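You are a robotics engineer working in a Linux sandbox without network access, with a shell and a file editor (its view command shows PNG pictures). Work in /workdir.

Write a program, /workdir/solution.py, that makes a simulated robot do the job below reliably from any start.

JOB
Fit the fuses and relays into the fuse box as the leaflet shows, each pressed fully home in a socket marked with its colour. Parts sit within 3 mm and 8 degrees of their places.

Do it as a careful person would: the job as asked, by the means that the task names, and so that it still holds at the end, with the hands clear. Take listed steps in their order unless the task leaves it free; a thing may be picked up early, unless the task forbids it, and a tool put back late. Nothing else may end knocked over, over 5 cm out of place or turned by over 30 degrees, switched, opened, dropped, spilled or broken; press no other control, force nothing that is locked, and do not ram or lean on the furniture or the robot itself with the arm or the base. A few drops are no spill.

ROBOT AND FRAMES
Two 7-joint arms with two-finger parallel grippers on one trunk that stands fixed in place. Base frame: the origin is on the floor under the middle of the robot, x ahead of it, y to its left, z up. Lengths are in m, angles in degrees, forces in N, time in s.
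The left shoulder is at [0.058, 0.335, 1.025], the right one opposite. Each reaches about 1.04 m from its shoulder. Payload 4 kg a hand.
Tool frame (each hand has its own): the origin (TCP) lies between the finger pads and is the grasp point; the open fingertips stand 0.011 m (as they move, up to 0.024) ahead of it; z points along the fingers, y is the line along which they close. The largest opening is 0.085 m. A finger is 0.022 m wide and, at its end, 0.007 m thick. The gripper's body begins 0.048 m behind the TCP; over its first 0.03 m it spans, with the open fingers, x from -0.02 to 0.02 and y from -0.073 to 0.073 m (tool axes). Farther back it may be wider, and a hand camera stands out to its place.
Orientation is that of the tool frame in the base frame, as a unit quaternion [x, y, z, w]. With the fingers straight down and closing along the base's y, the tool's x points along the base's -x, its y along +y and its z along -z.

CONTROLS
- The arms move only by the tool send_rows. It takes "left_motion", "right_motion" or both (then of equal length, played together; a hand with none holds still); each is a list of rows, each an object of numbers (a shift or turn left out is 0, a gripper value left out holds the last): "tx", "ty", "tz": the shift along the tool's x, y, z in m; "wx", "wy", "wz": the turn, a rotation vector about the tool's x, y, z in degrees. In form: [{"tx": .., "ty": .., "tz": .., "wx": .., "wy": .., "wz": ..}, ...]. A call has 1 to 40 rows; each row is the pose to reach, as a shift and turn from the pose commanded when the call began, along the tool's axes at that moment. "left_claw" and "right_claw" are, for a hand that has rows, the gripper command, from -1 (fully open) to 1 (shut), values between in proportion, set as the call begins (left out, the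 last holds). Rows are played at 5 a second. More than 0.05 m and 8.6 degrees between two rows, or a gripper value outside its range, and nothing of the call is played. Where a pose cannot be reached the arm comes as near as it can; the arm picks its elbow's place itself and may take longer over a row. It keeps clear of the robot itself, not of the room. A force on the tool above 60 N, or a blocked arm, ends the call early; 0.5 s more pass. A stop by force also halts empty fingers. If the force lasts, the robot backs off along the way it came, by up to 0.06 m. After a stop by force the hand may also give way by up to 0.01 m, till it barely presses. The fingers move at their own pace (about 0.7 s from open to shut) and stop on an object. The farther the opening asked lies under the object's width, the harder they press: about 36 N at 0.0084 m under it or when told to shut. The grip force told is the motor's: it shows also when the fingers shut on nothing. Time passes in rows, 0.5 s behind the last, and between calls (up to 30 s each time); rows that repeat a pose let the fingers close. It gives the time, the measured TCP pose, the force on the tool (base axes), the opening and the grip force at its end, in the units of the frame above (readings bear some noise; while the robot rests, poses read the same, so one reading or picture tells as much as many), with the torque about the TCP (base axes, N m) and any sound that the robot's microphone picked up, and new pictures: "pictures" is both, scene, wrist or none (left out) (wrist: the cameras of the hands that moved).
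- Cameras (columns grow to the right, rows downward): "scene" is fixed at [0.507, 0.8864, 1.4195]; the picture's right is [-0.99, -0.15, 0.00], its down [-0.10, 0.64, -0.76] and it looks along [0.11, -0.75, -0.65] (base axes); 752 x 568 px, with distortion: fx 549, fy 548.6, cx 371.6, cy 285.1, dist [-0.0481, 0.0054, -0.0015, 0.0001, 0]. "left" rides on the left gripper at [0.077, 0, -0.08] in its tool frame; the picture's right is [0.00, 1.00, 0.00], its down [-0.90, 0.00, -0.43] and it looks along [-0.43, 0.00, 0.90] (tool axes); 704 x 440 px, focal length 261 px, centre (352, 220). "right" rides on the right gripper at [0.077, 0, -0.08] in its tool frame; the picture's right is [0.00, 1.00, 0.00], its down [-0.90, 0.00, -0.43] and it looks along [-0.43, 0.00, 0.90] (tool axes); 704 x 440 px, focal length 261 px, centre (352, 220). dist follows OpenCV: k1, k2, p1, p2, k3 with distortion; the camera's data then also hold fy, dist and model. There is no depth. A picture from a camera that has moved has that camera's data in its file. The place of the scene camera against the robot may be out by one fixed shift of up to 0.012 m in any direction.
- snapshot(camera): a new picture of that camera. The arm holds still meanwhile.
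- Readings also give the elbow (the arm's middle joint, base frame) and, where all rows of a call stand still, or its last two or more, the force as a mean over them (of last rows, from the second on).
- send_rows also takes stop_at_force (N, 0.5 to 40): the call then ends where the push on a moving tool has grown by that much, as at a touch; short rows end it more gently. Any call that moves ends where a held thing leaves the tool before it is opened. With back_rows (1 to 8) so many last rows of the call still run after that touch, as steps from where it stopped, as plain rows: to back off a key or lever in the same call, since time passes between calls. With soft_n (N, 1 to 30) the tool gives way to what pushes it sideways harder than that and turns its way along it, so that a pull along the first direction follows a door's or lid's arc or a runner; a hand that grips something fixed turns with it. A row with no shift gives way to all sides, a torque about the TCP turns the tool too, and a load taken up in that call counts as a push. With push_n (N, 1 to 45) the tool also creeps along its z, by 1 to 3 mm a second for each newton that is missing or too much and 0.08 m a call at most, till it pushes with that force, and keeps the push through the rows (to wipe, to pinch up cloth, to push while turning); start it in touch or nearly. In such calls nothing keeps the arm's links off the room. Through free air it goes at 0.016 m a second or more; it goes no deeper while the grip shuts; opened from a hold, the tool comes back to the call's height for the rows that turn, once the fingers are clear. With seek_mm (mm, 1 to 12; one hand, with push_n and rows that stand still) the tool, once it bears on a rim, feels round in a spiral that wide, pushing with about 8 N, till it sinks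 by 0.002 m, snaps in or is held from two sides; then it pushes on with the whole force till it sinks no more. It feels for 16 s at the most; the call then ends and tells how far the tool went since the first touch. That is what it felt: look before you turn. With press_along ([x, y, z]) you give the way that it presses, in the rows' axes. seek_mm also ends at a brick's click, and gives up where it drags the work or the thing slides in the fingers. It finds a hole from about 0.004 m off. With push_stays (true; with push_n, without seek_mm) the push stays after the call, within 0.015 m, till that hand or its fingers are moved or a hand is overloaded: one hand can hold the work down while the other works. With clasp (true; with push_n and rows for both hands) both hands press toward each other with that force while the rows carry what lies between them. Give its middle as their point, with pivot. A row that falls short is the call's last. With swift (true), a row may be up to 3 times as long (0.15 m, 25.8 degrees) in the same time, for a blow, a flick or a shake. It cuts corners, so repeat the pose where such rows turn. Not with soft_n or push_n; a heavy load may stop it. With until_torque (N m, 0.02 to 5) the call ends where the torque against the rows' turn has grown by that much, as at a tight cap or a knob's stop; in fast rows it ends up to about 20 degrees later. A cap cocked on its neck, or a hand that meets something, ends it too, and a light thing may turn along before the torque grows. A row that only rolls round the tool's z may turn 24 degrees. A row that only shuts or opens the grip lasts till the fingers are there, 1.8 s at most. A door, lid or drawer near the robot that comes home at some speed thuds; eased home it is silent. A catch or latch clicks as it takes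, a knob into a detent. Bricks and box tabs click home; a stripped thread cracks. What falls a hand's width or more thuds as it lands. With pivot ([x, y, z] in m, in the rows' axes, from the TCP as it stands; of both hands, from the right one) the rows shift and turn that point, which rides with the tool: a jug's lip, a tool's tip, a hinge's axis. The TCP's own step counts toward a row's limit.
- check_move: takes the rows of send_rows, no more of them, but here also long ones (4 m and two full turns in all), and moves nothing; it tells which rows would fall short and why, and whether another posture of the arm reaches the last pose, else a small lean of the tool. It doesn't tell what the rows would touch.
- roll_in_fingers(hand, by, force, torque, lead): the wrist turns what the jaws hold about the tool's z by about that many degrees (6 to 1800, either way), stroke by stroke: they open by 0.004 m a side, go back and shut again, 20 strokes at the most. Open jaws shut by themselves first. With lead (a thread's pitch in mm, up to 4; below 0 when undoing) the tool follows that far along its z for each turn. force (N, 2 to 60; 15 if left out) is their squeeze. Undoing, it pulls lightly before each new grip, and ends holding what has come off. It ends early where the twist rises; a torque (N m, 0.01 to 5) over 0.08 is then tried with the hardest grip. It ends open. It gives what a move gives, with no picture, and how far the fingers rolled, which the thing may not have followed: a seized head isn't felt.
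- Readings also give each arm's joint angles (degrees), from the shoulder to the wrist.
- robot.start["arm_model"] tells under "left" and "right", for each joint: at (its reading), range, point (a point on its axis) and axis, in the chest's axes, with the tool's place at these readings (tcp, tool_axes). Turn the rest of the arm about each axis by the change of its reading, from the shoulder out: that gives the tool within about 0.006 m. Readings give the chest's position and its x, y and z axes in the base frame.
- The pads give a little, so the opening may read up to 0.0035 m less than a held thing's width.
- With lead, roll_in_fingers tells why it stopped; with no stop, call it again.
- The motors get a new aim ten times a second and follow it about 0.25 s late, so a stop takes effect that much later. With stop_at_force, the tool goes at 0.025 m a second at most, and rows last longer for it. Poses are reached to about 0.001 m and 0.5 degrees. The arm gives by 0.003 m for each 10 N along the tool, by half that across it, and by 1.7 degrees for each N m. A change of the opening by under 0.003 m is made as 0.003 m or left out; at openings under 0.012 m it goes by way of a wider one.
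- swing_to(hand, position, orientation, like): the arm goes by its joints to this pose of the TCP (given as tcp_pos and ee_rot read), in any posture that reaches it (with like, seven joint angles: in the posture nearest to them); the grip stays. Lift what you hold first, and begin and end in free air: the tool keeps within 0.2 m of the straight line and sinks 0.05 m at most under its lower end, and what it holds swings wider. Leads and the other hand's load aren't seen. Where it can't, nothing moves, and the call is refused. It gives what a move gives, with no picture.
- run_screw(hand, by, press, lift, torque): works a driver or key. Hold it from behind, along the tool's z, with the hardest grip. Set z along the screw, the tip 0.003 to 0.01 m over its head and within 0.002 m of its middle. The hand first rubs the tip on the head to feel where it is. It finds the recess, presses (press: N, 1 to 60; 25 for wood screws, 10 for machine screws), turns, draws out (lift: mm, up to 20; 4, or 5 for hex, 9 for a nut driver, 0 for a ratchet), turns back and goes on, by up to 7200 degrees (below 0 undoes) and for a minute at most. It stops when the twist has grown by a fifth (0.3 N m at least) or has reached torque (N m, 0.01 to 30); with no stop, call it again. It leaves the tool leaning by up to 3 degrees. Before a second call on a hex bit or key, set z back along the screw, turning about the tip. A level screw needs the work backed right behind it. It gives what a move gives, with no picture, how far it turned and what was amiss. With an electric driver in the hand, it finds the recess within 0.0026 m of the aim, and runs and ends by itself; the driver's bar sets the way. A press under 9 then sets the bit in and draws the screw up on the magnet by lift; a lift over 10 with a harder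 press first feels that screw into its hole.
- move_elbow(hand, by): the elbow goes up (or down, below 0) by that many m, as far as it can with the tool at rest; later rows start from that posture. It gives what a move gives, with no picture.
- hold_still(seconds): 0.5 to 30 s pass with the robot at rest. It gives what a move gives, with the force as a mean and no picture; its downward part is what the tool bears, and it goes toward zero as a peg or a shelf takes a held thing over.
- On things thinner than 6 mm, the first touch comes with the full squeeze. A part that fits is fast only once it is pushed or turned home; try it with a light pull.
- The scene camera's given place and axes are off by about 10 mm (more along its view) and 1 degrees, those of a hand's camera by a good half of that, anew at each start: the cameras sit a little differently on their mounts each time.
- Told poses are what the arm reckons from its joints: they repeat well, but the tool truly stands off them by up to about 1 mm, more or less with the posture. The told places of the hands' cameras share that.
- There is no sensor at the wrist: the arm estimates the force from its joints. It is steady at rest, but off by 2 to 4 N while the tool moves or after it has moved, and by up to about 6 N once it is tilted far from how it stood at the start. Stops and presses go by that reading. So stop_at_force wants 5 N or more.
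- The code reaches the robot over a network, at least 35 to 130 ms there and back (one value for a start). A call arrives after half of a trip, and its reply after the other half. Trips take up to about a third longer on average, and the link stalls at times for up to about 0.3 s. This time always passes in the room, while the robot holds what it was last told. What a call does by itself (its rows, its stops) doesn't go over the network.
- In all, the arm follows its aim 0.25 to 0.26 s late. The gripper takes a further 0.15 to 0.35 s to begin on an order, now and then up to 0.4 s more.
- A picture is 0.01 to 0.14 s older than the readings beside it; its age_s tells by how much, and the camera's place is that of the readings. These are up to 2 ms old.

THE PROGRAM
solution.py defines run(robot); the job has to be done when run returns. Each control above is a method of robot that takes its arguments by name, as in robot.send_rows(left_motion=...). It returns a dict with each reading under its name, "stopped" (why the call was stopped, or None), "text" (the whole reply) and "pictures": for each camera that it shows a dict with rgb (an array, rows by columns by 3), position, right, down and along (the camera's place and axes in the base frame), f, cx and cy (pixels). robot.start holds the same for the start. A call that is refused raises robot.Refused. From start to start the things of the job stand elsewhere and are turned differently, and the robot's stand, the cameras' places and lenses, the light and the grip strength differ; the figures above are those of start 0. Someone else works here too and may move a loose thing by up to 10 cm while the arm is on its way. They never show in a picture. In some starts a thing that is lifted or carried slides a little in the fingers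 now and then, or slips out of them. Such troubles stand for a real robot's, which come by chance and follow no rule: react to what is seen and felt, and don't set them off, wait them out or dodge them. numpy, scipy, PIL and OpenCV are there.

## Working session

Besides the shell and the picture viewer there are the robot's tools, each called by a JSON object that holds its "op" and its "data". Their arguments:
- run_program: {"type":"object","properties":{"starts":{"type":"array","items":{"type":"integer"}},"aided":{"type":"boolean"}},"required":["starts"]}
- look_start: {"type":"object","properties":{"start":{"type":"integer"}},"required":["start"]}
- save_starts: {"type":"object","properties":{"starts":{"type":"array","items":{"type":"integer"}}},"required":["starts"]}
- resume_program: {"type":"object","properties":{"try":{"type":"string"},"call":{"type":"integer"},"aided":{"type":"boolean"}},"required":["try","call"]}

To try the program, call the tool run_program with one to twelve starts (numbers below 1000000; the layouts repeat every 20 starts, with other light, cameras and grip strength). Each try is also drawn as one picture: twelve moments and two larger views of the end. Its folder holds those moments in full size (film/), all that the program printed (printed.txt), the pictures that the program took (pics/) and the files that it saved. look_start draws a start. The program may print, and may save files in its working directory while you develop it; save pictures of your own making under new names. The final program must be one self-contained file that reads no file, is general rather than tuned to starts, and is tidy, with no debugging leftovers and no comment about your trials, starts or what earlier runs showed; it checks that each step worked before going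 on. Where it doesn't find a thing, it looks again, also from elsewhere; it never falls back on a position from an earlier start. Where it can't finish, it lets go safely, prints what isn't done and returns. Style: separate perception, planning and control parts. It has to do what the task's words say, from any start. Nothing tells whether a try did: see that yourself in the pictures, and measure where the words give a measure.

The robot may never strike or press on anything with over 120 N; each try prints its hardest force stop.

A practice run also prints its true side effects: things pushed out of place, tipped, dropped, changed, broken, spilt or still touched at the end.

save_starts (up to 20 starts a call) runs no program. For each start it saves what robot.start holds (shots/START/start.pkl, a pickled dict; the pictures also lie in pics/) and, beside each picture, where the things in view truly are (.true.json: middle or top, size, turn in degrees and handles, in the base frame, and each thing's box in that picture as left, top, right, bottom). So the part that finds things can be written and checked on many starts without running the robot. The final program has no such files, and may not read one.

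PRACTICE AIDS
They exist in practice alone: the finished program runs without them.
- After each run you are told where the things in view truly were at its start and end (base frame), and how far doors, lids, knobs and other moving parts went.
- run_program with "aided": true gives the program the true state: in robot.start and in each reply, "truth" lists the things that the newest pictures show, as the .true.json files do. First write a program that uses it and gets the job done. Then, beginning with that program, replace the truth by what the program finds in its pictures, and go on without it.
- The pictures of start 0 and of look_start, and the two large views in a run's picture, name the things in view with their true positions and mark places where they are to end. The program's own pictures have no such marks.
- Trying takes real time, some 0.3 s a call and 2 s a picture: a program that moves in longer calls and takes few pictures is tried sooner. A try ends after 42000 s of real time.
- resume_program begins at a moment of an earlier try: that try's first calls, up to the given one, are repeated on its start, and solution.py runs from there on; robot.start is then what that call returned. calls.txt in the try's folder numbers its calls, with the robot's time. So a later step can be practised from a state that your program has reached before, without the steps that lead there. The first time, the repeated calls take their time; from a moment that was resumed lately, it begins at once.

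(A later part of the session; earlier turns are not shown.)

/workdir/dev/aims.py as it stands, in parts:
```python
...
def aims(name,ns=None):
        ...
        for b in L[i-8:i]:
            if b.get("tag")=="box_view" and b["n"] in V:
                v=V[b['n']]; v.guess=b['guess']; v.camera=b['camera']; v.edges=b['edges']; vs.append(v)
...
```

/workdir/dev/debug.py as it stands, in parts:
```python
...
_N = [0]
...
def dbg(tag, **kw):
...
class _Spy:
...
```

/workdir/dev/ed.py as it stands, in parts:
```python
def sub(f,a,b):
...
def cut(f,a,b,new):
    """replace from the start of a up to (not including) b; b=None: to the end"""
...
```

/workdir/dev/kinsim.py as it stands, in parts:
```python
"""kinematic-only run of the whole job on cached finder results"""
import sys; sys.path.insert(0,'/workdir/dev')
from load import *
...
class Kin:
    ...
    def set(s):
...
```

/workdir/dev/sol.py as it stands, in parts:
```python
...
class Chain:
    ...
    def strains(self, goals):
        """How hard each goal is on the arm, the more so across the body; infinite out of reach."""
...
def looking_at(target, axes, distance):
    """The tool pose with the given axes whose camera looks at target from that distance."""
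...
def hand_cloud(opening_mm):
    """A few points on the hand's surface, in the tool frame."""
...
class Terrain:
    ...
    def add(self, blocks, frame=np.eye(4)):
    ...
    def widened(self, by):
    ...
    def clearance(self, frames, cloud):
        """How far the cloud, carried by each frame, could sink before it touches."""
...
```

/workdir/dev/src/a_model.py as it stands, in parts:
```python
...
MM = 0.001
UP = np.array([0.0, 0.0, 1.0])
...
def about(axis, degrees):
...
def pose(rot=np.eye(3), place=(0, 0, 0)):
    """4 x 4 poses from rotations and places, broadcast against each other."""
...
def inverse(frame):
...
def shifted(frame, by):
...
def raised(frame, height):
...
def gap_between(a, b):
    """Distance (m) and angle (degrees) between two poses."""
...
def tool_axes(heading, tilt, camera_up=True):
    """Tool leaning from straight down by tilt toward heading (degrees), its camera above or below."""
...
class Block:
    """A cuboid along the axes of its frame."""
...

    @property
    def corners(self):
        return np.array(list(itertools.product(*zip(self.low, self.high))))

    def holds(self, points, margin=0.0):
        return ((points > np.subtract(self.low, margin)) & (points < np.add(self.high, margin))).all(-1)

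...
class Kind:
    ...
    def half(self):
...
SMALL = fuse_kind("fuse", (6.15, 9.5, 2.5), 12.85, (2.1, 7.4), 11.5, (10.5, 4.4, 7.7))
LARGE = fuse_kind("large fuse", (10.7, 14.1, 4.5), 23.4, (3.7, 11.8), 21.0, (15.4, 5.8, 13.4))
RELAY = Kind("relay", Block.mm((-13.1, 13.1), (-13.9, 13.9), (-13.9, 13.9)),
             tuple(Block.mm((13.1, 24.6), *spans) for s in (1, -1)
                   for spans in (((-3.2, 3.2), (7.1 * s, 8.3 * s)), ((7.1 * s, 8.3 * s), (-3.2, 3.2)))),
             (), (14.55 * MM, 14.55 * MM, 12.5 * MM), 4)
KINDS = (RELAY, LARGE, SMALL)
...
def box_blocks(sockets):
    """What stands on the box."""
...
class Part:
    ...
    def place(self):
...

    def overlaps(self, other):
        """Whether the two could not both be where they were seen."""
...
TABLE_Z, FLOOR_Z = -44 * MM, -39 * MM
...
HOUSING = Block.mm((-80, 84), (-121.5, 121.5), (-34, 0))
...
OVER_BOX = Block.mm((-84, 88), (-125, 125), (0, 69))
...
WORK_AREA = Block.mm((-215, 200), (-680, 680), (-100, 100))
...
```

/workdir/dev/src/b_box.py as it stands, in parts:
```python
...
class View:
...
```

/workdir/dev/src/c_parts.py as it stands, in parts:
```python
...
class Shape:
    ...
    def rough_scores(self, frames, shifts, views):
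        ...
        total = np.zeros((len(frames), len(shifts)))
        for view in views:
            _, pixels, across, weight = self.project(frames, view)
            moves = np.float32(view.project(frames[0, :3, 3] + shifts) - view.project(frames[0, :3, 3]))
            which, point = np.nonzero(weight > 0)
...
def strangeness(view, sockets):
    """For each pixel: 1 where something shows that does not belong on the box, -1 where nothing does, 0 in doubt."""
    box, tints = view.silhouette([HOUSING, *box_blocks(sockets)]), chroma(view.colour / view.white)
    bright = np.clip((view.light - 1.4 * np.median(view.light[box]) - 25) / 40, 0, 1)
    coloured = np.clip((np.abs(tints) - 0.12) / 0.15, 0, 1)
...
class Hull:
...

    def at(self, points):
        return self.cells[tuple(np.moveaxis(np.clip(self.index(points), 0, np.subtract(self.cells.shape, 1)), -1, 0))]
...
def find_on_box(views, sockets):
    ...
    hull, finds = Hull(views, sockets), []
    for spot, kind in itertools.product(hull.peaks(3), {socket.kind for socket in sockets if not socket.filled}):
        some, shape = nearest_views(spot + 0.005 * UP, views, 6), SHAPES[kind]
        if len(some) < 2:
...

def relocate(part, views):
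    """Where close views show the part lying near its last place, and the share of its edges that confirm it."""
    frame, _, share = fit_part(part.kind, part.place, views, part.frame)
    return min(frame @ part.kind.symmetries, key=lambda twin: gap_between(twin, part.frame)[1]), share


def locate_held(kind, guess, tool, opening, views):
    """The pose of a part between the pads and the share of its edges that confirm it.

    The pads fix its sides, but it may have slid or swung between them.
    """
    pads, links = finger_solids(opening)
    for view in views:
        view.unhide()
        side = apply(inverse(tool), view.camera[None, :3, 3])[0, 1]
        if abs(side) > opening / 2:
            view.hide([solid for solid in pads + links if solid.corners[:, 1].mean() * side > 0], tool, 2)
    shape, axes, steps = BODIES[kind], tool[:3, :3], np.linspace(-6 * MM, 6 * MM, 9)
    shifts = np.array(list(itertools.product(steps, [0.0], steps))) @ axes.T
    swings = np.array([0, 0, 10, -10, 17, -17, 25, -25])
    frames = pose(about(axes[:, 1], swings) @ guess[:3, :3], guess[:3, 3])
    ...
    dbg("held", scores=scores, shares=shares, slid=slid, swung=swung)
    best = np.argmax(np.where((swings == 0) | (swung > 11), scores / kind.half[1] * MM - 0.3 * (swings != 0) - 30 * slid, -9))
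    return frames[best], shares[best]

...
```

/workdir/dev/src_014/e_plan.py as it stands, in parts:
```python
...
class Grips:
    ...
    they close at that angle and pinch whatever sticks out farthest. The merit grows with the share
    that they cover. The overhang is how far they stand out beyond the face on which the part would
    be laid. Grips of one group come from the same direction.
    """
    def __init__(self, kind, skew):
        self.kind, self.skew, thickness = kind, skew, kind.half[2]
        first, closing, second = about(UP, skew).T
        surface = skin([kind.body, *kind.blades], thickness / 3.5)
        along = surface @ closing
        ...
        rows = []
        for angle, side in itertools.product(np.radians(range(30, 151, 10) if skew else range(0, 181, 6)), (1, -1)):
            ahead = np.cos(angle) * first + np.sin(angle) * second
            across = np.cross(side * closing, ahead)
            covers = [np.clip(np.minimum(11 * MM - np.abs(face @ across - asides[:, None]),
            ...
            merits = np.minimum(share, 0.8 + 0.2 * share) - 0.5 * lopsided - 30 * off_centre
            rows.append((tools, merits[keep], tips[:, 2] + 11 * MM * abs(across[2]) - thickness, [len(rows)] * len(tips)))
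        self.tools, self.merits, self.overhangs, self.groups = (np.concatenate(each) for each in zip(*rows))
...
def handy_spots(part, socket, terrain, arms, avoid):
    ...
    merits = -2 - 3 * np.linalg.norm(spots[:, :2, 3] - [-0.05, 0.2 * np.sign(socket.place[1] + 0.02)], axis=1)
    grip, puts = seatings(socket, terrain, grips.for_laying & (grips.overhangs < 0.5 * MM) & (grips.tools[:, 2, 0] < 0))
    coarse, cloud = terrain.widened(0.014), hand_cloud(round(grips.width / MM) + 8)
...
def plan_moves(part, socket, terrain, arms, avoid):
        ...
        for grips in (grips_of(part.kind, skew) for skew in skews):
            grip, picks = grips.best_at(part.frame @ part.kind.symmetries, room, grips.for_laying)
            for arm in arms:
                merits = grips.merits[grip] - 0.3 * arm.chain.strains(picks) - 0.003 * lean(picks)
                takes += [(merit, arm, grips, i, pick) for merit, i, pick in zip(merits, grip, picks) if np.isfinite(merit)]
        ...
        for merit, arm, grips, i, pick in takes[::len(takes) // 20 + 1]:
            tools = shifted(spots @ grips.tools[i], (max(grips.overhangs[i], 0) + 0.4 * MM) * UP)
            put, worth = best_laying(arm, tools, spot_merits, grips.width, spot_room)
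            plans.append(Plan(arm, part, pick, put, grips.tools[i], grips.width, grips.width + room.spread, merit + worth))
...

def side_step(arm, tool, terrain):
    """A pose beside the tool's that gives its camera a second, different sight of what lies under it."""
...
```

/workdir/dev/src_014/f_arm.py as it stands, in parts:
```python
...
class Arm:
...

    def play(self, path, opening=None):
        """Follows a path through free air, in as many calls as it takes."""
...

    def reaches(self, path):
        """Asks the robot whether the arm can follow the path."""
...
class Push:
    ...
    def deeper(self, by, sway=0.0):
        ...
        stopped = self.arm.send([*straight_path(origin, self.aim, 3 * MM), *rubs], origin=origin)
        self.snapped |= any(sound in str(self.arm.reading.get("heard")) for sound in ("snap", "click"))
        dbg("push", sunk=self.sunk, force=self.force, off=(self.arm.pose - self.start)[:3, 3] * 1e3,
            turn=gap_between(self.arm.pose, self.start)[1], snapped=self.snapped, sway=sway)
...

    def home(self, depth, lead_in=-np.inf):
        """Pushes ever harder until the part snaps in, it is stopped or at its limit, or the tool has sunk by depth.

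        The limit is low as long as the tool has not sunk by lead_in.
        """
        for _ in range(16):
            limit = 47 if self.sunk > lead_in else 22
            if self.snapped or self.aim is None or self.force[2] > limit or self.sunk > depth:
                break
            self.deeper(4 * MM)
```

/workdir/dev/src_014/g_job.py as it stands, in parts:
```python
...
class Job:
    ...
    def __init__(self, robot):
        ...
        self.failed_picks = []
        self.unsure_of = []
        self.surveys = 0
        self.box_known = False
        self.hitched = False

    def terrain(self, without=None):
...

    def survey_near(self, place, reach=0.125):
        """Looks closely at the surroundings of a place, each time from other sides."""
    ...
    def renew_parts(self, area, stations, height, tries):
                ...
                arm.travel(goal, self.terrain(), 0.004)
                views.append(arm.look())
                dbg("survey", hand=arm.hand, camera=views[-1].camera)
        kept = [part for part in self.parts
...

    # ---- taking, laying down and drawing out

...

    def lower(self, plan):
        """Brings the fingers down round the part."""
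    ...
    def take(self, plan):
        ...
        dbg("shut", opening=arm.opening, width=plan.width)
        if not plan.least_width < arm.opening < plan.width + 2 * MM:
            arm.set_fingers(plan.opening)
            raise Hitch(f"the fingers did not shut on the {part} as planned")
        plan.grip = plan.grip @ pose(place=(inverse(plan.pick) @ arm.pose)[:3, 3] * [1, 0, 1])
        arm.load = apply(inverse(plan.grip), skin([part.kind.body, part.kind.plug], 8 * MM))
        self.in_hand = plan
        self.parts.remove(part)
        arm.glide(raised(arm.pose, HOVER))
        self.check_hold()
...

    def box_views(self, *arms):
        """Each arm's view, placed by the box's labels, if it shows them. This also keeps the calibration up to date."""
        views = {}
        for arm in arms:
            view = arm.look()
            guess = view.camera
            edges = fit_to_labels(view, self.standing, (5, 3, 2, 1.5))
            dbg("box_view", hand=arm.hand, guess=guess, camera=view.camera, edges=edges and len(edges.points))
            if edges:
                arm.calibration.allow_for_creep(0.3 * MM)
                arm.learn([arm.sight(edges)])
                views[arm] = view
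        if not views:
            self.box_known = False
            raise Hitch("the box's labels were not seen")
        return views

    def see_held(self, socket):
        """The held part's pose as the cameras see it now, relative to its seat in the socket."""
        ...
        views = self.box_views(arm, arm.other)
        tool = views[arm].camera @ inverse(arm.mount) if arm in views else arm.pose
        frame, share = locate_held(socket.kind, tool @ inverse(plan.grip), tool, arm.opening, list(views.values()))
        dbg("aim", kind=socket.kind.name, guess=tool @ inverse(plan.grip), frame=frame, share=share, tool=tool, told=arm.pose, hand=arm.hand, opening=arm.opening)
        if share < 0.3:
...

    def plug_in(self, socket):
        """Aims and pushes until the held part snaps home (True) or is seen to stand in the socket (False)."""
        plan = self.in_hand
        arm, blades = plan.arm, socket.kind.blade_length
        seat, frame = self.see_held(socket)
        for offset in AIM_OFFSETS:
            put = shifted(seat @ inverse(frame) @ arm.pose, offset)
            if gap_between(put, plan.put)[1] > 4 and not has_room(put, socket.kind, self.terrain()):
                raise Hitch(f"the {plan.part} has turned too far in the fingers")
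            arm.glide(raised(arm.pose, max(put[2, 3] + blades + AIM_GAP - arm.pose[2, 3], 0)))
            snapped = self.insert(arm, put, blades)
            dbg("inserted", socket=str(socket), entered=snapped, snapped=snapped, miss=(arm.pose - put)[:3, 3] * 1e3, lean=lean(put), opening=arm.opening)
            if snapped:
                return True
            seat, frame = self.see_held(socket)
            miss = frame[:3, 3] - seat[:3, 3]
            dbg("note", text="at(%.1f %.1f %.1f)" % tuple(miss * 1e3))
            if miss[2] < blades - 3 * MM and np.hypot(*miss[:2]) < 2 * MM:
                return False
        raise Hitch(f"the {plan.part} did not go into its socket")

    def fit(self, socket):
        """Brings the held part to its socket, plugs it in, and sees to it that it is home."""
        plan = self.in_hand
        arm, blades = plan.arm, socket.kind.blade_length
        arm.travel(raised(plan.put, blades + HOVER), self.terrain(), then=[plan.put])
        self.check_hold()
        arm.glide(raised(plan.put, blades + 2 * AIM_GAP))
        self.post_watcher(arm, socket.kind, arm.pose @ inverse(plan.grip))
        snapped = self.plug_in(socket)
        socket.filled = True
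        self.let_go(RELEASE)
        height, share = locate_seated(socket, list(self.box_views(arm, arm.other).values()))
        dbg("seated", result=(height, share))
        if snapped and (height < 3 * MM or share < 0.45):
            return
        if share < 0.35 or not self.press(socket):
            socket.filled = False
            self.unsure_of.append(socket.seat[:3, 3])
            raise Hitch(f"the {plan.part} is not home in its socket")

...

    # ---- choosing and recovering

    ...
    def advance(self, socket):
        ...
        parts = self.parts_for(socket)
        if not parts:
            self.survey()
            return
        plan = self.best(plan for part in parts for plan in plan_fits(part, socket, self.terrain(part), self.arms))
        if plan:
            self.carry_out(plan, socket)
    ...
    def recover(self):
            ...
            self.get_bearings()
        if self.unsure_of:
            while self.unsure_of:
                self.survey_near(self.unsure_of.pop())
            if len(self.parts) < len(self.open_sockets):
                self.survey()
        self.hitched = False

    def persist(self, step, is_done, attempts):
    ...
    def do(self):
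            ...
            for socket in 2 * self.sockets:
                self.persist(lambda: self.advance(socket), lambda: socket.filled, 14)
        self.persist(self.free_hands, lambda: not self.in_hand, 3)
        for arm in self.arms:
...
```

```bash
cd /workdir && export OMP_NUM_THREADS=1 OPENBLAS_NUM_THREADS=1 && cat > /tmp/e.py <<'E'
import sys; sys.path.insert(0,'/workdir/dev')
from ed import *
# ---- perception
sub('c_parts.py','''    box, tints = view.silhouette([HOUSING, *box_blocks(sockets)]), chroma(view.colour / view.white)
''','''    box, tints = view.depth < 1, chroma(view.colour / view.white)
''')
sub('c_parts.py','''        for view in views:
            pixels = view.project(points)
            shown, strange''','''        for view in (view for view in views if (view.depth < 1).any()):
            pixels = view.project(points)
            shown, strange''')
sub('c_parts.py','''    for spot, kind in itertools.product(hull.peaks(3), {socket.kind for socket in sockets if not socket.filled}):
''','''    kinds = [kind for kind in KINDS if any(socket.kind is kind and not socket.filled for socket in sockets)]
    for spot, kind in itertools.product(hull.peaks(3), kinds):
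''')
cut('c_parts.py','def relocate','def locate_held','''def relocate(part, views):
    """Where close views show the part lying near its last place, or None if they do not show it there."""
    kind = part.kind
    if part.is_on_box:
        frames = SHAPES[kind].refine(part.frame[None], views, LOOSE / 6, (2, 1.5))
        frame, share = frames[0], SHAPES[kind].scores(frames, views)[1][0] + 0.2
    else:
        frame, _, share = fit_part(kind, part.place, views, part.frame)
    dbg("hover", kind=kind.name, colour=part.colour, old=part.frame, frame=frame, share=share,
        moved=np.multiply(gap_between(min(frame @ kind.symmetries, key=lambda twin: gap_between(twin, part.frame)[1]), part.frame), [1e3, 1]), paint=paint(kind, frame, views))
    if share < 0.45 or colour_cost(kind, part.colour, paint(kind, frame, views)) > 25:
        return None
    return min(frame @ kind.symmetries, key=lambda twin: gap_between(twin, part.frame)[1])


''')
sub('c_parts.py','''    The pads fix its sides, but it may have slid or swung between them.
''','''    The pads fix its sides, but it may have slid between them, or swung by enough to show.
''')
sub('c_parts.py','np.linspace(-6 * MM, 6 * MM, 9)','np.linspace(-7.5 * MM, 7.5 * MM, 11)')
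sub('c_parts.py','swings = np.array([0, 0, 10, -10, 17, -17, 25, -25])','swings = np.array([0, 0, 7, -7, 15, -15, 25, -25])')
sub('c_parts.py','''    best = np.argmax(np.where((swings == 0) | (swung > 11), scores / kind.half[1] * MM - 0.3 * (swings != 0) - 30 * slid, -9))
''','''    telling = (swings == 0) | (np.radians(swung) * np.hypot(*kind.half[::2]) > 1.6 * MM)
    best = np.argmax(np.where(telling, scores / kind.half[1] * MM - 0.3 * (swings != 0) - 30 * slid, -np.inf))
''')
sub('a_model.py','''    def overlaps(self, other):''','''    @property
    def is_on_box(self):
        return OVER_BOX.holds(self.place)

    def overlaps(self, other):''')
# ---- planning
sub('e_plan.py','''    that they cover. The overhang is how far they stand out beyond the face on which the part would
    be laid. Grips of one group come from the same direction.''','''    that they cover. For each grip, laid is the tool's pose when the part is let go over a spot, and
    drop is how far the part then has to settle. Grips of one group come from the same direction.''')
sub('e_plan.py','''        for angle, side in itertools.product(np.radians(range(30, 151, 10) if skew else range(0, 181, 6)), (1, -1)):
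            ahead = np.cos(angle) * first + np.sin(angle) * second
''','''        for angle, side in itertools.product(range(0, 181, 10 if skew else 6), (1, -1)):
            ahead = about(-closing, angle) @ first
''')
cut('e_plan.py','            rows.append((tools, merits[keep]','    def at(self','''            tipping = about(-closing, 0 if 29 < angle < 151 else np.clip(angle, 36, 144) - angle)
            lowest = np.maximum(tips @ tipping[2] + 11 * MM * abs(across @ tipping[2]), (surface @ tipping[2]).max())
            laid = shifted(pose(tipping) @ tools, np.outer(thickness - lowest, UP))
            rows.append((tools, merits[keep], laid, lowest - thickness, [len(rows)] * len(tips)))
        self.tools, self.merits, self.laid, self.drops, self.groups = (np.concatenate(each) for each in zip(*rows))
        self.for_pushing = (self.tools[:, 0, 2] > np.cos(np.radians(50))) & (self.tools[:, 0, 0] > 0)

''')
sub('e_plan.py','''        first, closing, second = about(UP, skew).T
''','''        first, closing, _ = about(UP, skew).T
''')
sub('e_plan.py','grips.for_laying & (grips.overhangs < 0.5 * MM) & (grips.tools[:, 2, 0] < 0))','grips.drops < 0.5 * MM)')
sub('e_plan.py','room, grips.for_laying)','room, grips.drops < 1)')
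sub('e_plan.py','merits = grips.merits[grip] - 0.3 * arm.chain.strains(picks) - 0.003 * lean(picks)','merits = grips.merits[grip] - 40 * grips.drops[grip] - 0.3 * arm.chain.strains(picks) - 0.003 * lean(picks)')
sub('e_plan.py','''            tools = shifted(spots @ grips.tools[i], (max(grips.overhangs[i], 0) + 0.4 * MM) * UP)
            put, worth = best_laying(arm, tools, spot_merits, grips.width, spot_room)''','''            put, worth = best_laying(arm, raised(spots @ grips.laid[i], 0.4 * MM), spot_merits, grips.width, spot_room)''')
# ---- arm
sub('f_arm.py','''    def play(self, path''','''    def tug(self):
        """Pulls lightly upward. Tells whether the hand came free; if not, it lets up again."""
        start = self.pose
        self.send([raised(start, height * MM) for height in (2, 4, 4)])
        dbg("note", text="tug%.1f" % ((self.pose[2, 3] - start[2, 3]) * 1e3))
        if self.pose[2, 3] - start[2, 3] > 2.2 * MM:
            return True
        self.send([self.pose] * 2, origin=raised(start, 4 * MM))
        return False

    def play(self, path''')
cut('f_arm.py','    def home(self, depth',None,'''    def home(self, depth, lead_in=-np.inf):
        """Pushes ever harder until the part snaps in, it is stopped or at its limit, or the tool has sunk by depth.

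        The limit is low as long as the tool has not sunk by lead_in.
        """
        for _ in range(16):
            limit = 47 if self.sunk > lead_in else 18
            if self.snapped or self.aim is None or self.force[2] > min(limit, _LIMIT[0]) or self.sunk > depth:
                break
            self.deeper(4 * MM)
''')
sub('f_arm.py','''        self.snapped |= any(sound in str(self.arm.reading.get("heard")) for sound in ("snap", "click"))
''','''        self.snapped |= self.arm.heard_snap
''')
sub('f_arm.py','''    @property
    def rest(self):''','''    @property
    def heard_snap(self):
        return any(sound in str(self.reading.get("heard")) for sound in ("snap", "click"))

    @property
    def rest(self):''')
sub('f_arm.py','''    def reaches(self, path):''','''    def lean_on(self, force):
        """Has the robot itself press down with that force, which may be more than a Push can give."""
        self.send([self.pose] * 15, push_n=force, press_along=(-UP @ self.pose[:3, :3]).tolist())

    def reaches(self, path):''')
# ---- job
sub('g_job.py','''        self.unsure_of = []
        self.surveys = 0
''','''        self.unsure_of = []
        self.empty_places = []
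        self.surveys = 0
        self.searches = 0
''')
cut('g_job.py','    def survey_near','    # ---- taking','''    def survey_near(self, place, reach=0.125, count=5):
        """Looks closely at the surroundings of a place, each time from other sides."""
        spots = place[:2] + 0.07 * about(UP, 137.5 * self.surveys + np.arange(count) * 360 / count)[:, :2, 0]
        arm = min(self.arms, key=lambda each: np.linalg.norm(each.rest[:3, 3] - place))
        area = Block(tuple(np.maximum(place - [reach, reach, 1], WORK_AREA.low)),
                     tuple(np.minimum(place + [reach, reach, 1], WORK_AREA.high)))
        self.renew_parts(area, [(arm, np.minimum(spot, [0.09, 1])) for spot in spots], 0.18, 20)

    def search(self):
        """Looks for missing parts, by turns on the box and everywhere."""
        self.searches += 1
        if self.searches % 2:
            self.survey_near(np.zeros(3), 0.2, 8)
        else:
            self.survey()

    def renew_parts(self, area, stations, height, tries):
        """Takes a view from above at each station (an arm and a spot) and renews the parts known in the area."""
        views, terrain = [], self.terrain()
        self.surveys += 1
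        for arm, spot in stations:
            goal = clear_of(terrain, looking_at(np.array([*spot, FLOOR_Z]), tool_axes(0, 25), height))
            if arm.can_reach(goal):
                arm.travel(goal, terrain, 0.004)
                views.append(self.view_of_parts(arm))
                dbg("survey", hand=arm.hand, camera=views[-1].camera)
        finds = find_around_box(views, area, tries) + find_on_box(views, self.sockets) if views else []
        finds = [find for find in finds if area.holds(find.place, 0.02)]
        for find in finds:
            find.quality -= 0.08 * sum(np.linalg.norm(find.place - place) < 0.015 for place in self.empty_places)
        kept = [part for part in self.parts if not area.holds(part.place, -0.01) or len(nearest_views(part.place, views)) < 2]
        self.parts = name_parts(kept + [find for find in finds if not any(map(find.overlaps, kept))], self.sockets)
        dbg("parts", parts=[(p.kind.name, p.frame, p.quality, p.paint, p.colour) for p in self.parts], area=(area.low, area.high), filled=[s.filled for s in self.sockets])

    def view_of_parts(self, arm):
        view = arm.look()
        view.block([HOUSING, *self.standing])
        return view

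''')
cut('g_job.py','            views.append(arm.look())\n        frame, share = relocate','    def lower','''            views.append(self.view_of_parts(arm))
        frame = relocate(part, views)
        if frame is None:
            self.unsure_of.append(part.place)
            self.empty_places.append(part.place)
            raise Hitch(f"the {part} is not where it was seen")
        distance, angle = gap_between(frame, part.frame)
        plan.pick, part.frame = frame @ inverse(part.frame) @ plan.pick, frame
        return distance < 3 * MM and angle < 6

''')
sub('g_job.py','''        if not plan.least_width < arm.opening < plan.width + 2 * MM:
            arm.set_fingers(plan.opening)
            raise Hitch(f"the fingers did not shut on the {part} as planned")
        plan.grip = plan.grip @ pose(place=(inverse(plan.pick) @ arm.pose)[:3, 3] * [1, 0, 1])
''','''        plan.grip = plan.grip @ pose(place=(inverse(plan.pick) @ arm.pose)[:3, 3] * [1, 0, 1])
        if not plan.least_width < arm.opening < plan.width + 2 * MM or not arm.tug():
            arm.set_fingers(plan.opening)
            raise Hitch(f"the {part} could not be taken as planned")
''')
cut('g_job.py','    def box_views','    def see_held','''    def box_views(self, *arms):
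        """Each arm's view, placed by the box's labels where it shows them. This also keeps the calibration up to date."""
        views, placed = [arm.look() for arm in arms], False
        for arm, view in zip(arms, views):
            guess = view.camera
            edges = fit_to_labels(view, self.standing, (5, 3, 2, 1.5))
            dbg("box_view", hand=arm.hand, guess=guess, camera=view.camera, edges=edges and len(edges.points), at=_N[0] - (arm is arms[0]))
            if edges:
                arm.calibration.allow_for_creep(0.3 * MM)
                arm.learn([arm.sight(edges)])
                placed = True
        if not placed:
            self.box_known = False
            raise Hitch("the box's labels were not seen")
        return views

''')
sub('g_job.py','''        tool = views[arm].camera @ inverse(arm.mount) if arm in views else arm.pose
        frame, share = locate_held(socket.kind, tool @ inverse(plan.grip), tool, arm.opening, list(views.values()))
''','''        tool = views[0].camera @ inverse(arm.mount)
        frame, share = locate_held(socket.kind, tool @ inverse(plan.grip), tool, arm.opening, views)
''')
cut('g_job.py','    def plug_in','    # ---- choosing','''    def plug_in(self, socket):
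        """Aims and pushes until the held part snaps home (True) or at least sticks in the socket (False)."""
        plan = self.in_hand
        arm, blades = plan.arm, socket.kind.blade_length
        for offset in AIM_OFFSETS:
            seat, frame = self.see_held(socket)
            put = shifted(seat @ inverse(frame) @ arm.pose, offset)
            distance, angle = gap_between(put, plan.put)
            if angle > 16 or (distance > 3 * MM or angle > 4) and not has_room(put, socket.kind, self.terrain()):
                raise Hitch(f"the {plan.part} has moved too far in the fingers")
            snapped = self.insert(arm, put, blades)
            dbg("inserted", socket=str(socket), entered=snapped, snapped=snapped, miss=(arm.pose - put)[:3, 3] * 1e3, lean=lean(put), opening=arm.opening)
            if snapped or not arm.tug():
                return snapped
            if arm.glide(raised(put, blades + 2 * AIM_GAP), 4 * MM, stop_at_force=7):
                return False
        raise Hitch(f"the {plan.part} did not go into its socket")

    def fit(self, socket):
        """Brings the held part to its socket, plugs it in, and sees to it that it is home."""
        plan = self.in_hand
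        arm, blades = plan.arm, socket.kind.blade_length
        arm.travel(raised(plan.put, blades + HOVER), self.terrain(), then=[plan.put])
        _MISHAP(self, socket)
        self.check_hold()
        arm.glide(raised(plan.put, blades + 2 * AIM_GAP))
        self.post_watcher(arm, socket.kind, arm.pose @ inverse(plan.grip))
        snapped = self.plug_in(socket)
        socket.filled = True
        self.let_go(RELEASE)
        height, share = locate_seated(socket, self.box_views(arm, arm.other))
        dbg("seated", result=(height, share))
        if not (snapped and (height < 3 * MM or share < 0.45) or self.press(socket)):
            socket.filled = False
            self.unsure_of.append(socket.seat[:3, 3])
            raise Hitch(f"the {plan.part} is not home in its socket")

    def press(self, socket):
        """Presses a part that stands in its socket with the shut fingers. Tells whether it is home."""
        (arm, tool), blades = plan_press(socket, self.arms), socket.kind.blade_length
        arm.travel(raised(tool, blades + 0.02), self.terrain(), 0.0, [tool])
        arm.glide(raised(tool, blades))
        _LIMIT[0] = _LIMIT[1]
        with Push(arm) as push:
            push.home(blades + 3 * MM)
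        snapped, height = push.snapped, arm.pose[2, 3] - tool[2, 3]
        dbg("pressed", socket=str(socket), snapped=snapped, miss=(arm.pose - tool)[:3, 3] * 1e3)
        if not snapped and -2 * MM < height < blades - 2 * MM:
            arm.lean_on(45)
            snapped, height = arm.heard_snap, arm.pose[2, 3] - tool[2, 3]
            dbg("pressed", socket=str(socket), snapped=snapped, miss=(arm.pose - tool)[:3, 3] * 1e3)
        arm.glide(raised(arm.pose, 2 * HOVER))
        return snapped or abs(height) < 2 * MM

''')
sub('g_job.py','''        if not parts:
            self.survey()
            return
''','''        if not parts:
            self.search()
            return
        self.searches = 0
''')
sub('g_job.py','''        if self.unsure_of:
            while self.unsure_of:
                self.survey_near(self.unsure_of.pop())
            if len(self.parts) < len(self.open_sockets):
                self.survey()
''','''        if self.unsure_of:
            while self.unsure_of:
                self.survey_near(self.unsure_of.pop())
            for _ in range(2):
                if len(self.parts) < len(self.open_sockets):
                    self.search()
''')
sub('g_job.py','''                self.persist(lambda: self.advance(socket), lambda: socket.filled, 14)
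''','''                self.searches = 0
                self.persist(lambda: self.advance(socket), lambda: socket.filled or self.searches > 3, 20)
''')
sub('e_plan.py','''def side_step(''','''def clear_of(terrain, tool):
    """The tool pose, raised if need be so that the shut fingers stay well over everything."""
    return raised(tool, max(0.035 - terrain.widened(0.03).clearance(tool[None], hand_cloud(4))[0], 0))


def side_step(''')
E
python3 /tmp/e.py && cat dev/kinsim.py | head -80
```

```text
"""kinematic-only run of the whole job on cached finder results"""
import sys; sys.path.insert(0,'/workdir/dev')
from load import *
import evs, copy
KN={k.name:k for k in KINDS}
class Refused(Exception): pass
class Kin:
    Refused=Refused
    def __init__(s,start):
        s.start=start; s.r=dict(start); s.n=0; s.width=0; s.rows=0
        s.c={h:Chain(start,h,np.eye(4)) for h in HANDS}
        for h,c in s.c.items(): c.low,c.high=np.radians(start['arm_model'][h]['range']).T+np.radians([[1],[-1]])
        s.q={h:np.radians(start[h+'_joint angles']) for h in HANDS}; s.set()
    def set(s):
        s.r=dict(s.r); s.r['stopped']=None; s.n+=1
        for h in HANDS:
            T=s.c[h].forward(s.q[h][None])[0][0]; s.r[h+'_tcp_pos']=T[:3,3]; s.r[h+'_ee_rot']=Rotation.from_matrix(T[:3,:3]).as_quat(); s.r[h+'_joint angles']=np.degrees(s.q[h])
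        return s.r
    def track(s,kw,limit):
        h='left' if 'left_motion' in kw else 'right'; c=s.c[h]; q=s.q[h][None]; T0=c.forward(q)[0][0]; last=T0; worst=0
        assert len(kw[h+'_motion'])<=40
        for r in kw[h+'_motion']:
            G=T0@pose(turn(np.radians([r['wx'],r['wy'],r['wz']])),[r['tx'],r['ty'],r['tz']]); d,a=gap_between(last,G)
            if limit and (d>0.05 or a>8.6): raise Refused('row too long %.3f %.1f'%(d,a))
            n=int(max(d/0.025,a/4.3))+1; w=turn_of(last[:3,:3].T@G[:3,:3])
            for k in range(1,n+1): q,m=c.solve(pose(last[:3,:3]@turn(w*k/n),last[:3,3]+(G-last)[:3,3]*k/n)[None],q,2,0.0)
            last=G; worst=max(worst,m[0])
        return h,q[0],worst
    def send_rows(s,**kw):
        h,q,w=s.track(kw,True); s.q[h]=q; s.rows+=len(kw[h+'_motion']); r=s.set()
        if h+'_claw' in kw:
            o=(1-kw[h+'_claw'])/2*FULL_OPENING; r[h+'_opening']=max(o,s.width) if o<1e-6 else o; r[h+'_grasp_force']=36*(o<1e-6)
        return r
    def check_move(s,**kw):
        s.n+=1; ok=s.track(kw,False)[2]<0.006
        if not ok: sol.dbg('note',text='short')
        return {'text':'ok' if ok else 'fall short'}
    def move_elbow(s,hand,by):
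        c=s.c[hand]; q=s.q[hand][None]; G=c.forward(q)[0]
        for _ in range(100):
            _,J=c.jacobian(q); n=np.linalg.svd(J[0])[2][-1]; z=lambda q:c.forward(q)[1][0,3,2]
            q2=c.solve(G,max((q+0.04*n,q-0.04*n),key=z),2,0.0)
            if z(q2[0])<=z(q) or q2[1][0]>1e-3: break
            q=q2[0]
        s.q[hand]=q[0]; return s.set()
    def swing_to(s,hand,position,orientation,like):
        s.q[hand]=np.radians(like); return s.set()
def simulate(k):
    c=pickle.load(open(f'/workdir/dev/cache/{k}.pkl','rb')); old,_=load(c['name'],want=[]); rb=Kin(old.arms[0].robot.start); rb.start=rb.r
    LOG=[]; sol.dbg=lambda tag,**kw: LOG.append(dict(tag=tag,n=rb.n,**copy.deepcopy(kw))); sol.print=lambda *a:None if a[0].startswith('try') else print(*a)
    class J(Job):
        def find_box(s,arm):
            for a,o in zip(s.arms,old.arms): a.calibration=Calibration(o.chain.base); a.chain.base=o.chain.base
        def calibrate(s,arm): pass
        def renew_parts(s,*a):
            if not s.parts and not s.surveys: s.parts=[Part(KN[n],f,q,p,col) for n,f,q,p,col in c['parts']]
            s.surveys+=1
        def take(s,plan): rb.width=plan.width; Job.take(s,plan); rb.width=0
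        def drag(s,plan):
            rb.width=0; Job.drag(s,plan); plan.part.frame=shifted(plan.part.frame,(plan.put-plan.pick)[:3,3])
        def box_views(s,*a): return {}
        def plug_in(s,socket): s.in_hand.arm.glide(s.in_hand.put); return True
        def inspect(s,*a): pass
    Arm.look=lambda s:None; sol.relocate=lambda p,v:(p.frame,1.0); sol.paint=lambda *a:0; sol.locate_seated=lambda *a:(0,1)
    t=time.time(); job=J(rb); job.do()
    return job,LOG,rb,time.time()-t
if __name__=='__main__':
    verbose='-v' in sys.argv
    for k in [int(a) for a in sys.argv[1:] if a!='-v']:
        job,LOG,rb,t=simulate(k); N=lambda f:sum(map(f,LOG))
        print('start',k,'cpu %.0f calls %d rows %d'%(t,rb.n,rb.rows),'moves',N(lambda l:l.get('what')=='move'),'drags',N(lambda l:l.get('what')=='drag'),'swings',N(lambda l:l['tag']=='swing'),'elbows',N(lambda l:'ELBOW' in l.get('text','')),'nowatch',N(lambda l:'NOWATCH' in l.get('text','')),'short',N(lambda l:'short' in l.get('text','')),'hitches',[l['why'][-25:] for l in LOG if l['tag']=='hitch'],flush=True)
        if verbose: print(evs.lines([l for l in LOG if l['tag'] in('plan','note','swing','hitch')]))
```

```bash
cd /workdir && export OMP_NUM_THREADS=1 OPENBLAS_NUM_THREADS=1 && cat > /tmp/e.py <<'E'
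import sys; sys.path.insert(0,'/workdir/dev')
from ed import *
sub('f_arm.py','min(limit, _LIMIT[0])','limit')
sub('g_job.py','        _MISHAP(self, socket)\n','')
sub('g_job.py','        _LIMIT[0] = _LIMIT[1]\n','')
sub('g_job.py',', at=_N[0] - (arm is arms[0]))',', back=int(arm is arms[0]))')
sub('f_arm.py','for height in (2, 4, 4)','for height in (2.5, 5, 5)')
sub('f_arm.py','> 2.2 * MM:\n            return True','> 1.8 * MM:\n            return True')
sub('f_arm.py','origin=raised(start, 4 * MM))','origin=raised(start, 5 * MM))')
E
python3 /tmp/e.py
sed -i 's/sol.relocate=lambda p,v:(p.frame,1.0)/Job.view_of_parts=lambda s,a:None; sol.relocate=lambda p,v:p.frame/' dev/kinsim.py
sed -i 's/b\["n"\] in V:/b["n"]-b.get("back",0) in V:/; s/v=V\[b\[.n.\]\]/v=V[b["n"]-b.get("back",0)]/' dev/aims.py
cat > dev/stress.py <<'E'


# ---- stress wrapper: forced drops over the box and weak pushes
_MAX = 60
_rng = np.random.default_rng(int(_tm.time() * 1e3) % 2 ** 31)
_dropped = set()
_fit, _home, _keep = Job.fit, Push.home, _Spy._keep
def _stress_fit(self, socket):
    plan = self.in_hand; arm = plan.arm
    if socket not in _dropped and _rng.random() < {RELAY: 0.25, LARGE: 0.45, SMALL: 0.6}[socket.kind] and len(self.parts) + 1 == len(self.open_sockets) and not any(p.is_on_box for p in self.parts):
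        _dropped.add(socket)
        goal = shifted(plan.put, [*_rng.uniform(-0.025, 0.025, 2), socket.kind.blade_length + HOVER + _rng.uniform(0, 0.02)])
        arm.travel(goal, self.terrain())
        arm.set_fingers(arm.opening + 0.02); arm.set_fingers(0.0)
        dbg('note', text='DROPPED')
        self.check_hold()
    _dropped.add(socket)
    _fit(self, socket)
def _stress_home(self, depth, lead_in=-np.inf):
    if _rng.random() > (0.2 if lead_in > 0 else 0.4): return _home(self, depth, lead_in)
    dbg('note', text='WEAK')
    for _ in range(5):
        if self.snapped or self.aim is None or self.force[2] > 9 or self.sunk > depth: break
        self.deeper(2.5 * MM)
def _stress_keep(s, name, kw, r):
    _keep(s, name, kw, r)
    if _N[0] > 1700 and name == 'snapshot': raise SystemExit
Job.fit, Push.home, _Spy._keep = _stress_fit, _stress_home, _stress_keep
E
python3 dev/build.py debug stress; (python3 dev/kinsim.py 0 1 2 4 5 6 7 8 9 > /tmp/k1.txt 2>&1 &) ; python3 dev/kinsim.py 10 11 13 14 15 16 17 18 19 > /tmp/k2.txt 2>&1; sleep 20; cat /tmp/k1.txt /tmp/k2.txt
```

```text
2371 lines
start 0 cpu 67 calls 564 rows 2834 moves 14 drags 1 swings 1 elbows 7 nowatch 0 short 0 hitches []
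start 1 cpu 52 calls 505 rows 2745 moves 10 drags 0 swings 0 elbows 17 nowatch 0 short 0 hitches []
start 2 cpu 61 calls 598 rows 3147 moves 15 drags 1 swings 0 elbows 17 nowatch 0 short 0 hitches []
start 4 cpu 65 calls 591 rows 3074 moves 15 drags 0 swings 0 elbows 20 nowatch 0 short 0 hitches []
start 5 cpu 57 calls 556 rows 2781 moves 13 drags 0 swings 1 elbows 21 nowatch 0 short 0 hitches []
not done: tan fuse (step 5)
start 6 cpu 68 calls 519 rows 2599 moves 12 drags 0 swings 0 elbows 16 nowatch 0 short 0 hitches [' way to take the tan fuse', ' way to take the tan fuse', ' way to take the tan fuse', ' way to take the tan fuse', ' way to take the tan fuse', ' way to take the tan fuse', ' way to take the tan fuse', ' way to take the tan fuse', ' way to take the tan fuse', ' way to take the tan fuse', ' way to take the tan fuse', ' way to take the tan fuse', ' way to take the tan fuse', ' way to take the tan fuse', ' way to take the tan fuse', ' way to take the tan fuse', ' way to take the tan fuse', ' way to take the tan fuse', ' way to take the tan fuse', ' way to take the tan fuse', ' way to take the tan fuse', ' way to take the tan fuse', ' way to take the tan fuse', ' way to take the tan fuse', ' way to take the tan fuse', ' way to take the tan fuse', ' way to take the tan fuse', ' way to take the tan fuse', ' way to take the tan fuse', ' way to take the tan fuse', ' way to take the tan fuse', ' way to take the tan fuse', ' way to take the tan fuse', ' way to take the tan fuse', ' way to take the tan fuse', ' way to take the tan fuse', ' way to take the tan fuse', ' way to take the tan fuse', ' way to take the tan fuse', ' way to take the tan fuse']
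start 7 cpu 58 calls 562 rows 2885 moves 14 drags 0 swings 0 elbows 14 nowatch 0 short 0 hitches []
start 8 cpu 57 calls 556 rows 3041 moves 13 drags 0 swings 0 elbows 13 nowatch 0 short 0 hitches []
start 10 cpu 64 calls 517 rows 2693 moves 11 drags 0 swings 0 elbows 14 nowatch 0 short 0 hitches []
start 11 cpu 56 calls 555 rows 2935 moves 13 drags 0 swings 0 elbows 16 nowatch 0 short 0 hitches []
start 13 cpu 52 calls 495 rows 2625 moves 10 drags 0 swings 0 elbows 12 nowatch 0 short 0 hitches []
start 14 cpu 53 calls 523 rows 2769 moves 11 drags 1 swings 0 elbows 9 nowatch 0 short 0 hitches []
start 15 cpu 51 calls 504 rows 2672 moves 10 drags 0 swings 0 elbows 19 nowatch 1 short 0 hitches []
start 16 cpu 47 calls 500 rows 2517 moves 10 drags 1 swings 0 elbows 12 nowatch 0 short 0 hitches []
start 17 cpu 53 calls 521 rows 2643 moves 12 drags 0 swings 0 elbows 10 nowatch 0 short 0 hitches []
start 18 cpu 50 calls 528 rows 2733 moves 11 drags 1 swings 0 elbows 14 nowatch 0 short 0 hitches []
start 19 cpu 53 calls 532 rows 2679 moves 12 drags 0 swings 0 elbows 14 nowatch 0 short 0 hitches []
```

{"op": "run_program", "data": {"starts": [1,3,5,7,8,10,11,12,15,17], "aided": true}}

```text
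start 1: the simulator could not run this start; take another

start 3: the program ran to its end; ended at 2246 s after 1703 calls; force stops 0; side effects: none; picture: runs/015_start3/film.png
truly, at the start (base frame, m): ten amp fuse middle [0.756, 0.269, 0.748], turned -131.0 degrees; fifteen amp fuse middle [0.766, 0.236, 0.748], turned 18.0 degrees; five amp fuse middle [0.821, -0.018, 0.748], turned 160.0 degrees; twenty amp fuse middle [0.769, 0.347, 0.748], turned -50.0 degrees; thirty amp fuse middle [0.659, 0.374, 0.748], turned -168.0 degrees; fifteen amp fuse middle [0.554, 0.287, 0.748], turned -7.0 degrees; ten amp fuse middle [0.802, 0.363, 0.748], turned 45.0 degrees; thirty amp fuse middle [0.789, 0.406, 0.743], turned 66.0 degrees; five amp fuse middle [0.801, 0.315, 0.748], turned -65.0 degrees; twenty amp fuse middle [0.515, 0.172, 0.743], turned 127.0 degrees; large forty amp fuse middle [0.583, -0.413, 0.749], turned 77.0 degrees; large sixty amp fuse middle [0.558, -0.308, 0.749], turned -167.0 degrees; large fifty amp fuse middle [0.776, -0.31, 0.749], turned 177.0 degrees; large forty amp fuse middle [0.584, -0.348, 0.749], turned -87.0 degrees; horn relay middle [0.511, -0.429, 0.755], turned -156.0 degrees; fan relay middle [0.651, -0.371, 0.759], turned 5.0 degrees
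truly, at the end (base frame, m): ten amp fuse middle [0.756, 0.269, 0.748], turned -131.0 degrees; five amp fuse middle [0.566, 0.113, 0.748], turned 99.0 degrees; twenty amp fuse middle [0.684, -0.034, 0.794], turned -90.0 degrees; thirty amp fuse middle [0.659, 0.374, 0.748], turned -168.0 degrees; fifteen amp fuse middle [0.554, 0.287, 0.748], turned -7.0 degrees; ten amp fuse middle [0.802, 0.363, 0.748], turned 45.0 degrees; thirty amp fuse middle [0.789, 0.406, 0.743], turned 66.0 degrees; five amp fuse middle [0.684, -0.008, 0.794], turned 91.0 degrees; twenty amp fuse middle [0.515, 0.172, 0.743], turned 127.0 degrees; large forty amp fuse middle [0.641, -0.086, 0.801], turned -90.0 degrees; large sixty amp fuse middle [0.641, -0.116, 0.801], turned -90.0 degrees; large fifty amp fuse middle [0.691, -0.086, 0.801], turned 89.0 degrees; large forty amp fuse middle [0.691, -0.116, 0.801], turned 90.0 degrees; horn relay middle [0.742, 0.06, 0.804], turned -180.0 degrees; fan relay middle [0.743, 0.0, 0.809], turned -180.0 degrees; fog relay middle [0.742, -0.06, 0.804], turned 180.0 degrees
too many hitches
calls 1703 cpu 674 wall 5820 hitches 21

start 5: the simulator could not run this start; take another

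start 7: the simulator could not run this start; take another

start 8: the simulator could not run this start; take another

start 10: the simulator could not run this start; take another

start 11: the simulator could not run this start; take another

start 12: the simulator could not run this start; take another

start 15: the simulator could not run this start; take another

start 17: the program ran to its end; ended at 2302 s after 1701 calls; force stops 0; side effects: none; picture: runs/015_start17/film.png
truly, at the start (base frame, m): ten amp fuse middle [0.808, 0.036, 0.748], turned -27.0 degrees; fifteen amp fuse middle [0.569, 0.049, 0.748], turned -175.0 degrees; five amp fuse middle [0.694, 0.258, 0.748], turned -107.0 degrees; twenty amp fuse middle [0.55, 0.38, 0.748], turned -150.0 degrees; thirty amp fuse middle [0.628, 0.342, 0.748], turned -38.0 degrees; fifteen amp fuse middle [0.564, 0.336, 0.748], turned -55.0 degrees; ten amp fuse middle [0.695, 0.354, 0.748], turned 66.0 degrees; thirty amp fuse middle [0.579, 0.284, 0.748], turned -134.0 degrees; five amp fuse middle [0.563, 0.238, 0.748], turned 125.0 degrees; twenty amp fuse middle [0.767, 0.374, 0.748], turned -57.0 degrees; large forty amp fuse middle [0.55, -0.162, 0.749], turned -94.0 degrees; large sixty amp fuse middle [0.574, -0.301, 0.749], turned 108.0 degrees; large fifty amp fuse middle [0.636, -0.377, 0.744], turned 92.0 degrees; large forty amp fuse middle [0.584, -0.12, 0.749], turned 94.0 degrees; horn relay middle [0.557, -0.039, 0.759], turned -56.0 degrees; fan relay middle [0.537, -0.383, 0.754], turned -8.0 degrees
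truly, at the end (base frame, m): ten amp fuse middle [0.684, 0.144, 0.794], turned 90.0 degrees; fifteen amp fuse middle [0.639, 0.144, 0.794], turned 90.0 degrees; five amp fuse middle [0.639, 0.118, 0.794], turned 90.0 degrees; twenty amp fuse middle [0.638, 0.092, 0.794], turned 90.0 degrees; thirty amp fuse middle [0.684, 0.118, 0.794], turned 90.0 degrees; fifteen amp fuse middle [0.684, 0.17, 0.794], turned 90.0 degrees; ten amp fuse middle [0.639, 0.17, 0.794], turned 90.0 degrees; thirty amp fuse middle [0.638, 0.066, 0.794], turned 90.0 degrees; five amp fuse middle [0.685, 0.092, 0.794], turned 90.0 degrees; twenty amp fuse middle [0.684, 0.066, 0.794], turned 90.0 degrees; large sixty amp fuse middle [0.64, -0.016, 0.802], turned -90.0 degrees; horn relay middle [0.751, 0.144, 0.804], turned 118.0 degrees; fan relay middle [0.742, 0.1, 0.804], turned 0.0 degrees; fuse box middle [0.69, 0.07, 0.771], turned -90.0 degrees; fuse pan middle [0.7, 0.07, 0.749], turned -90.0 degrees
too many hitches
calls 1701 cpu 692 wall 6026 hitches 8
```

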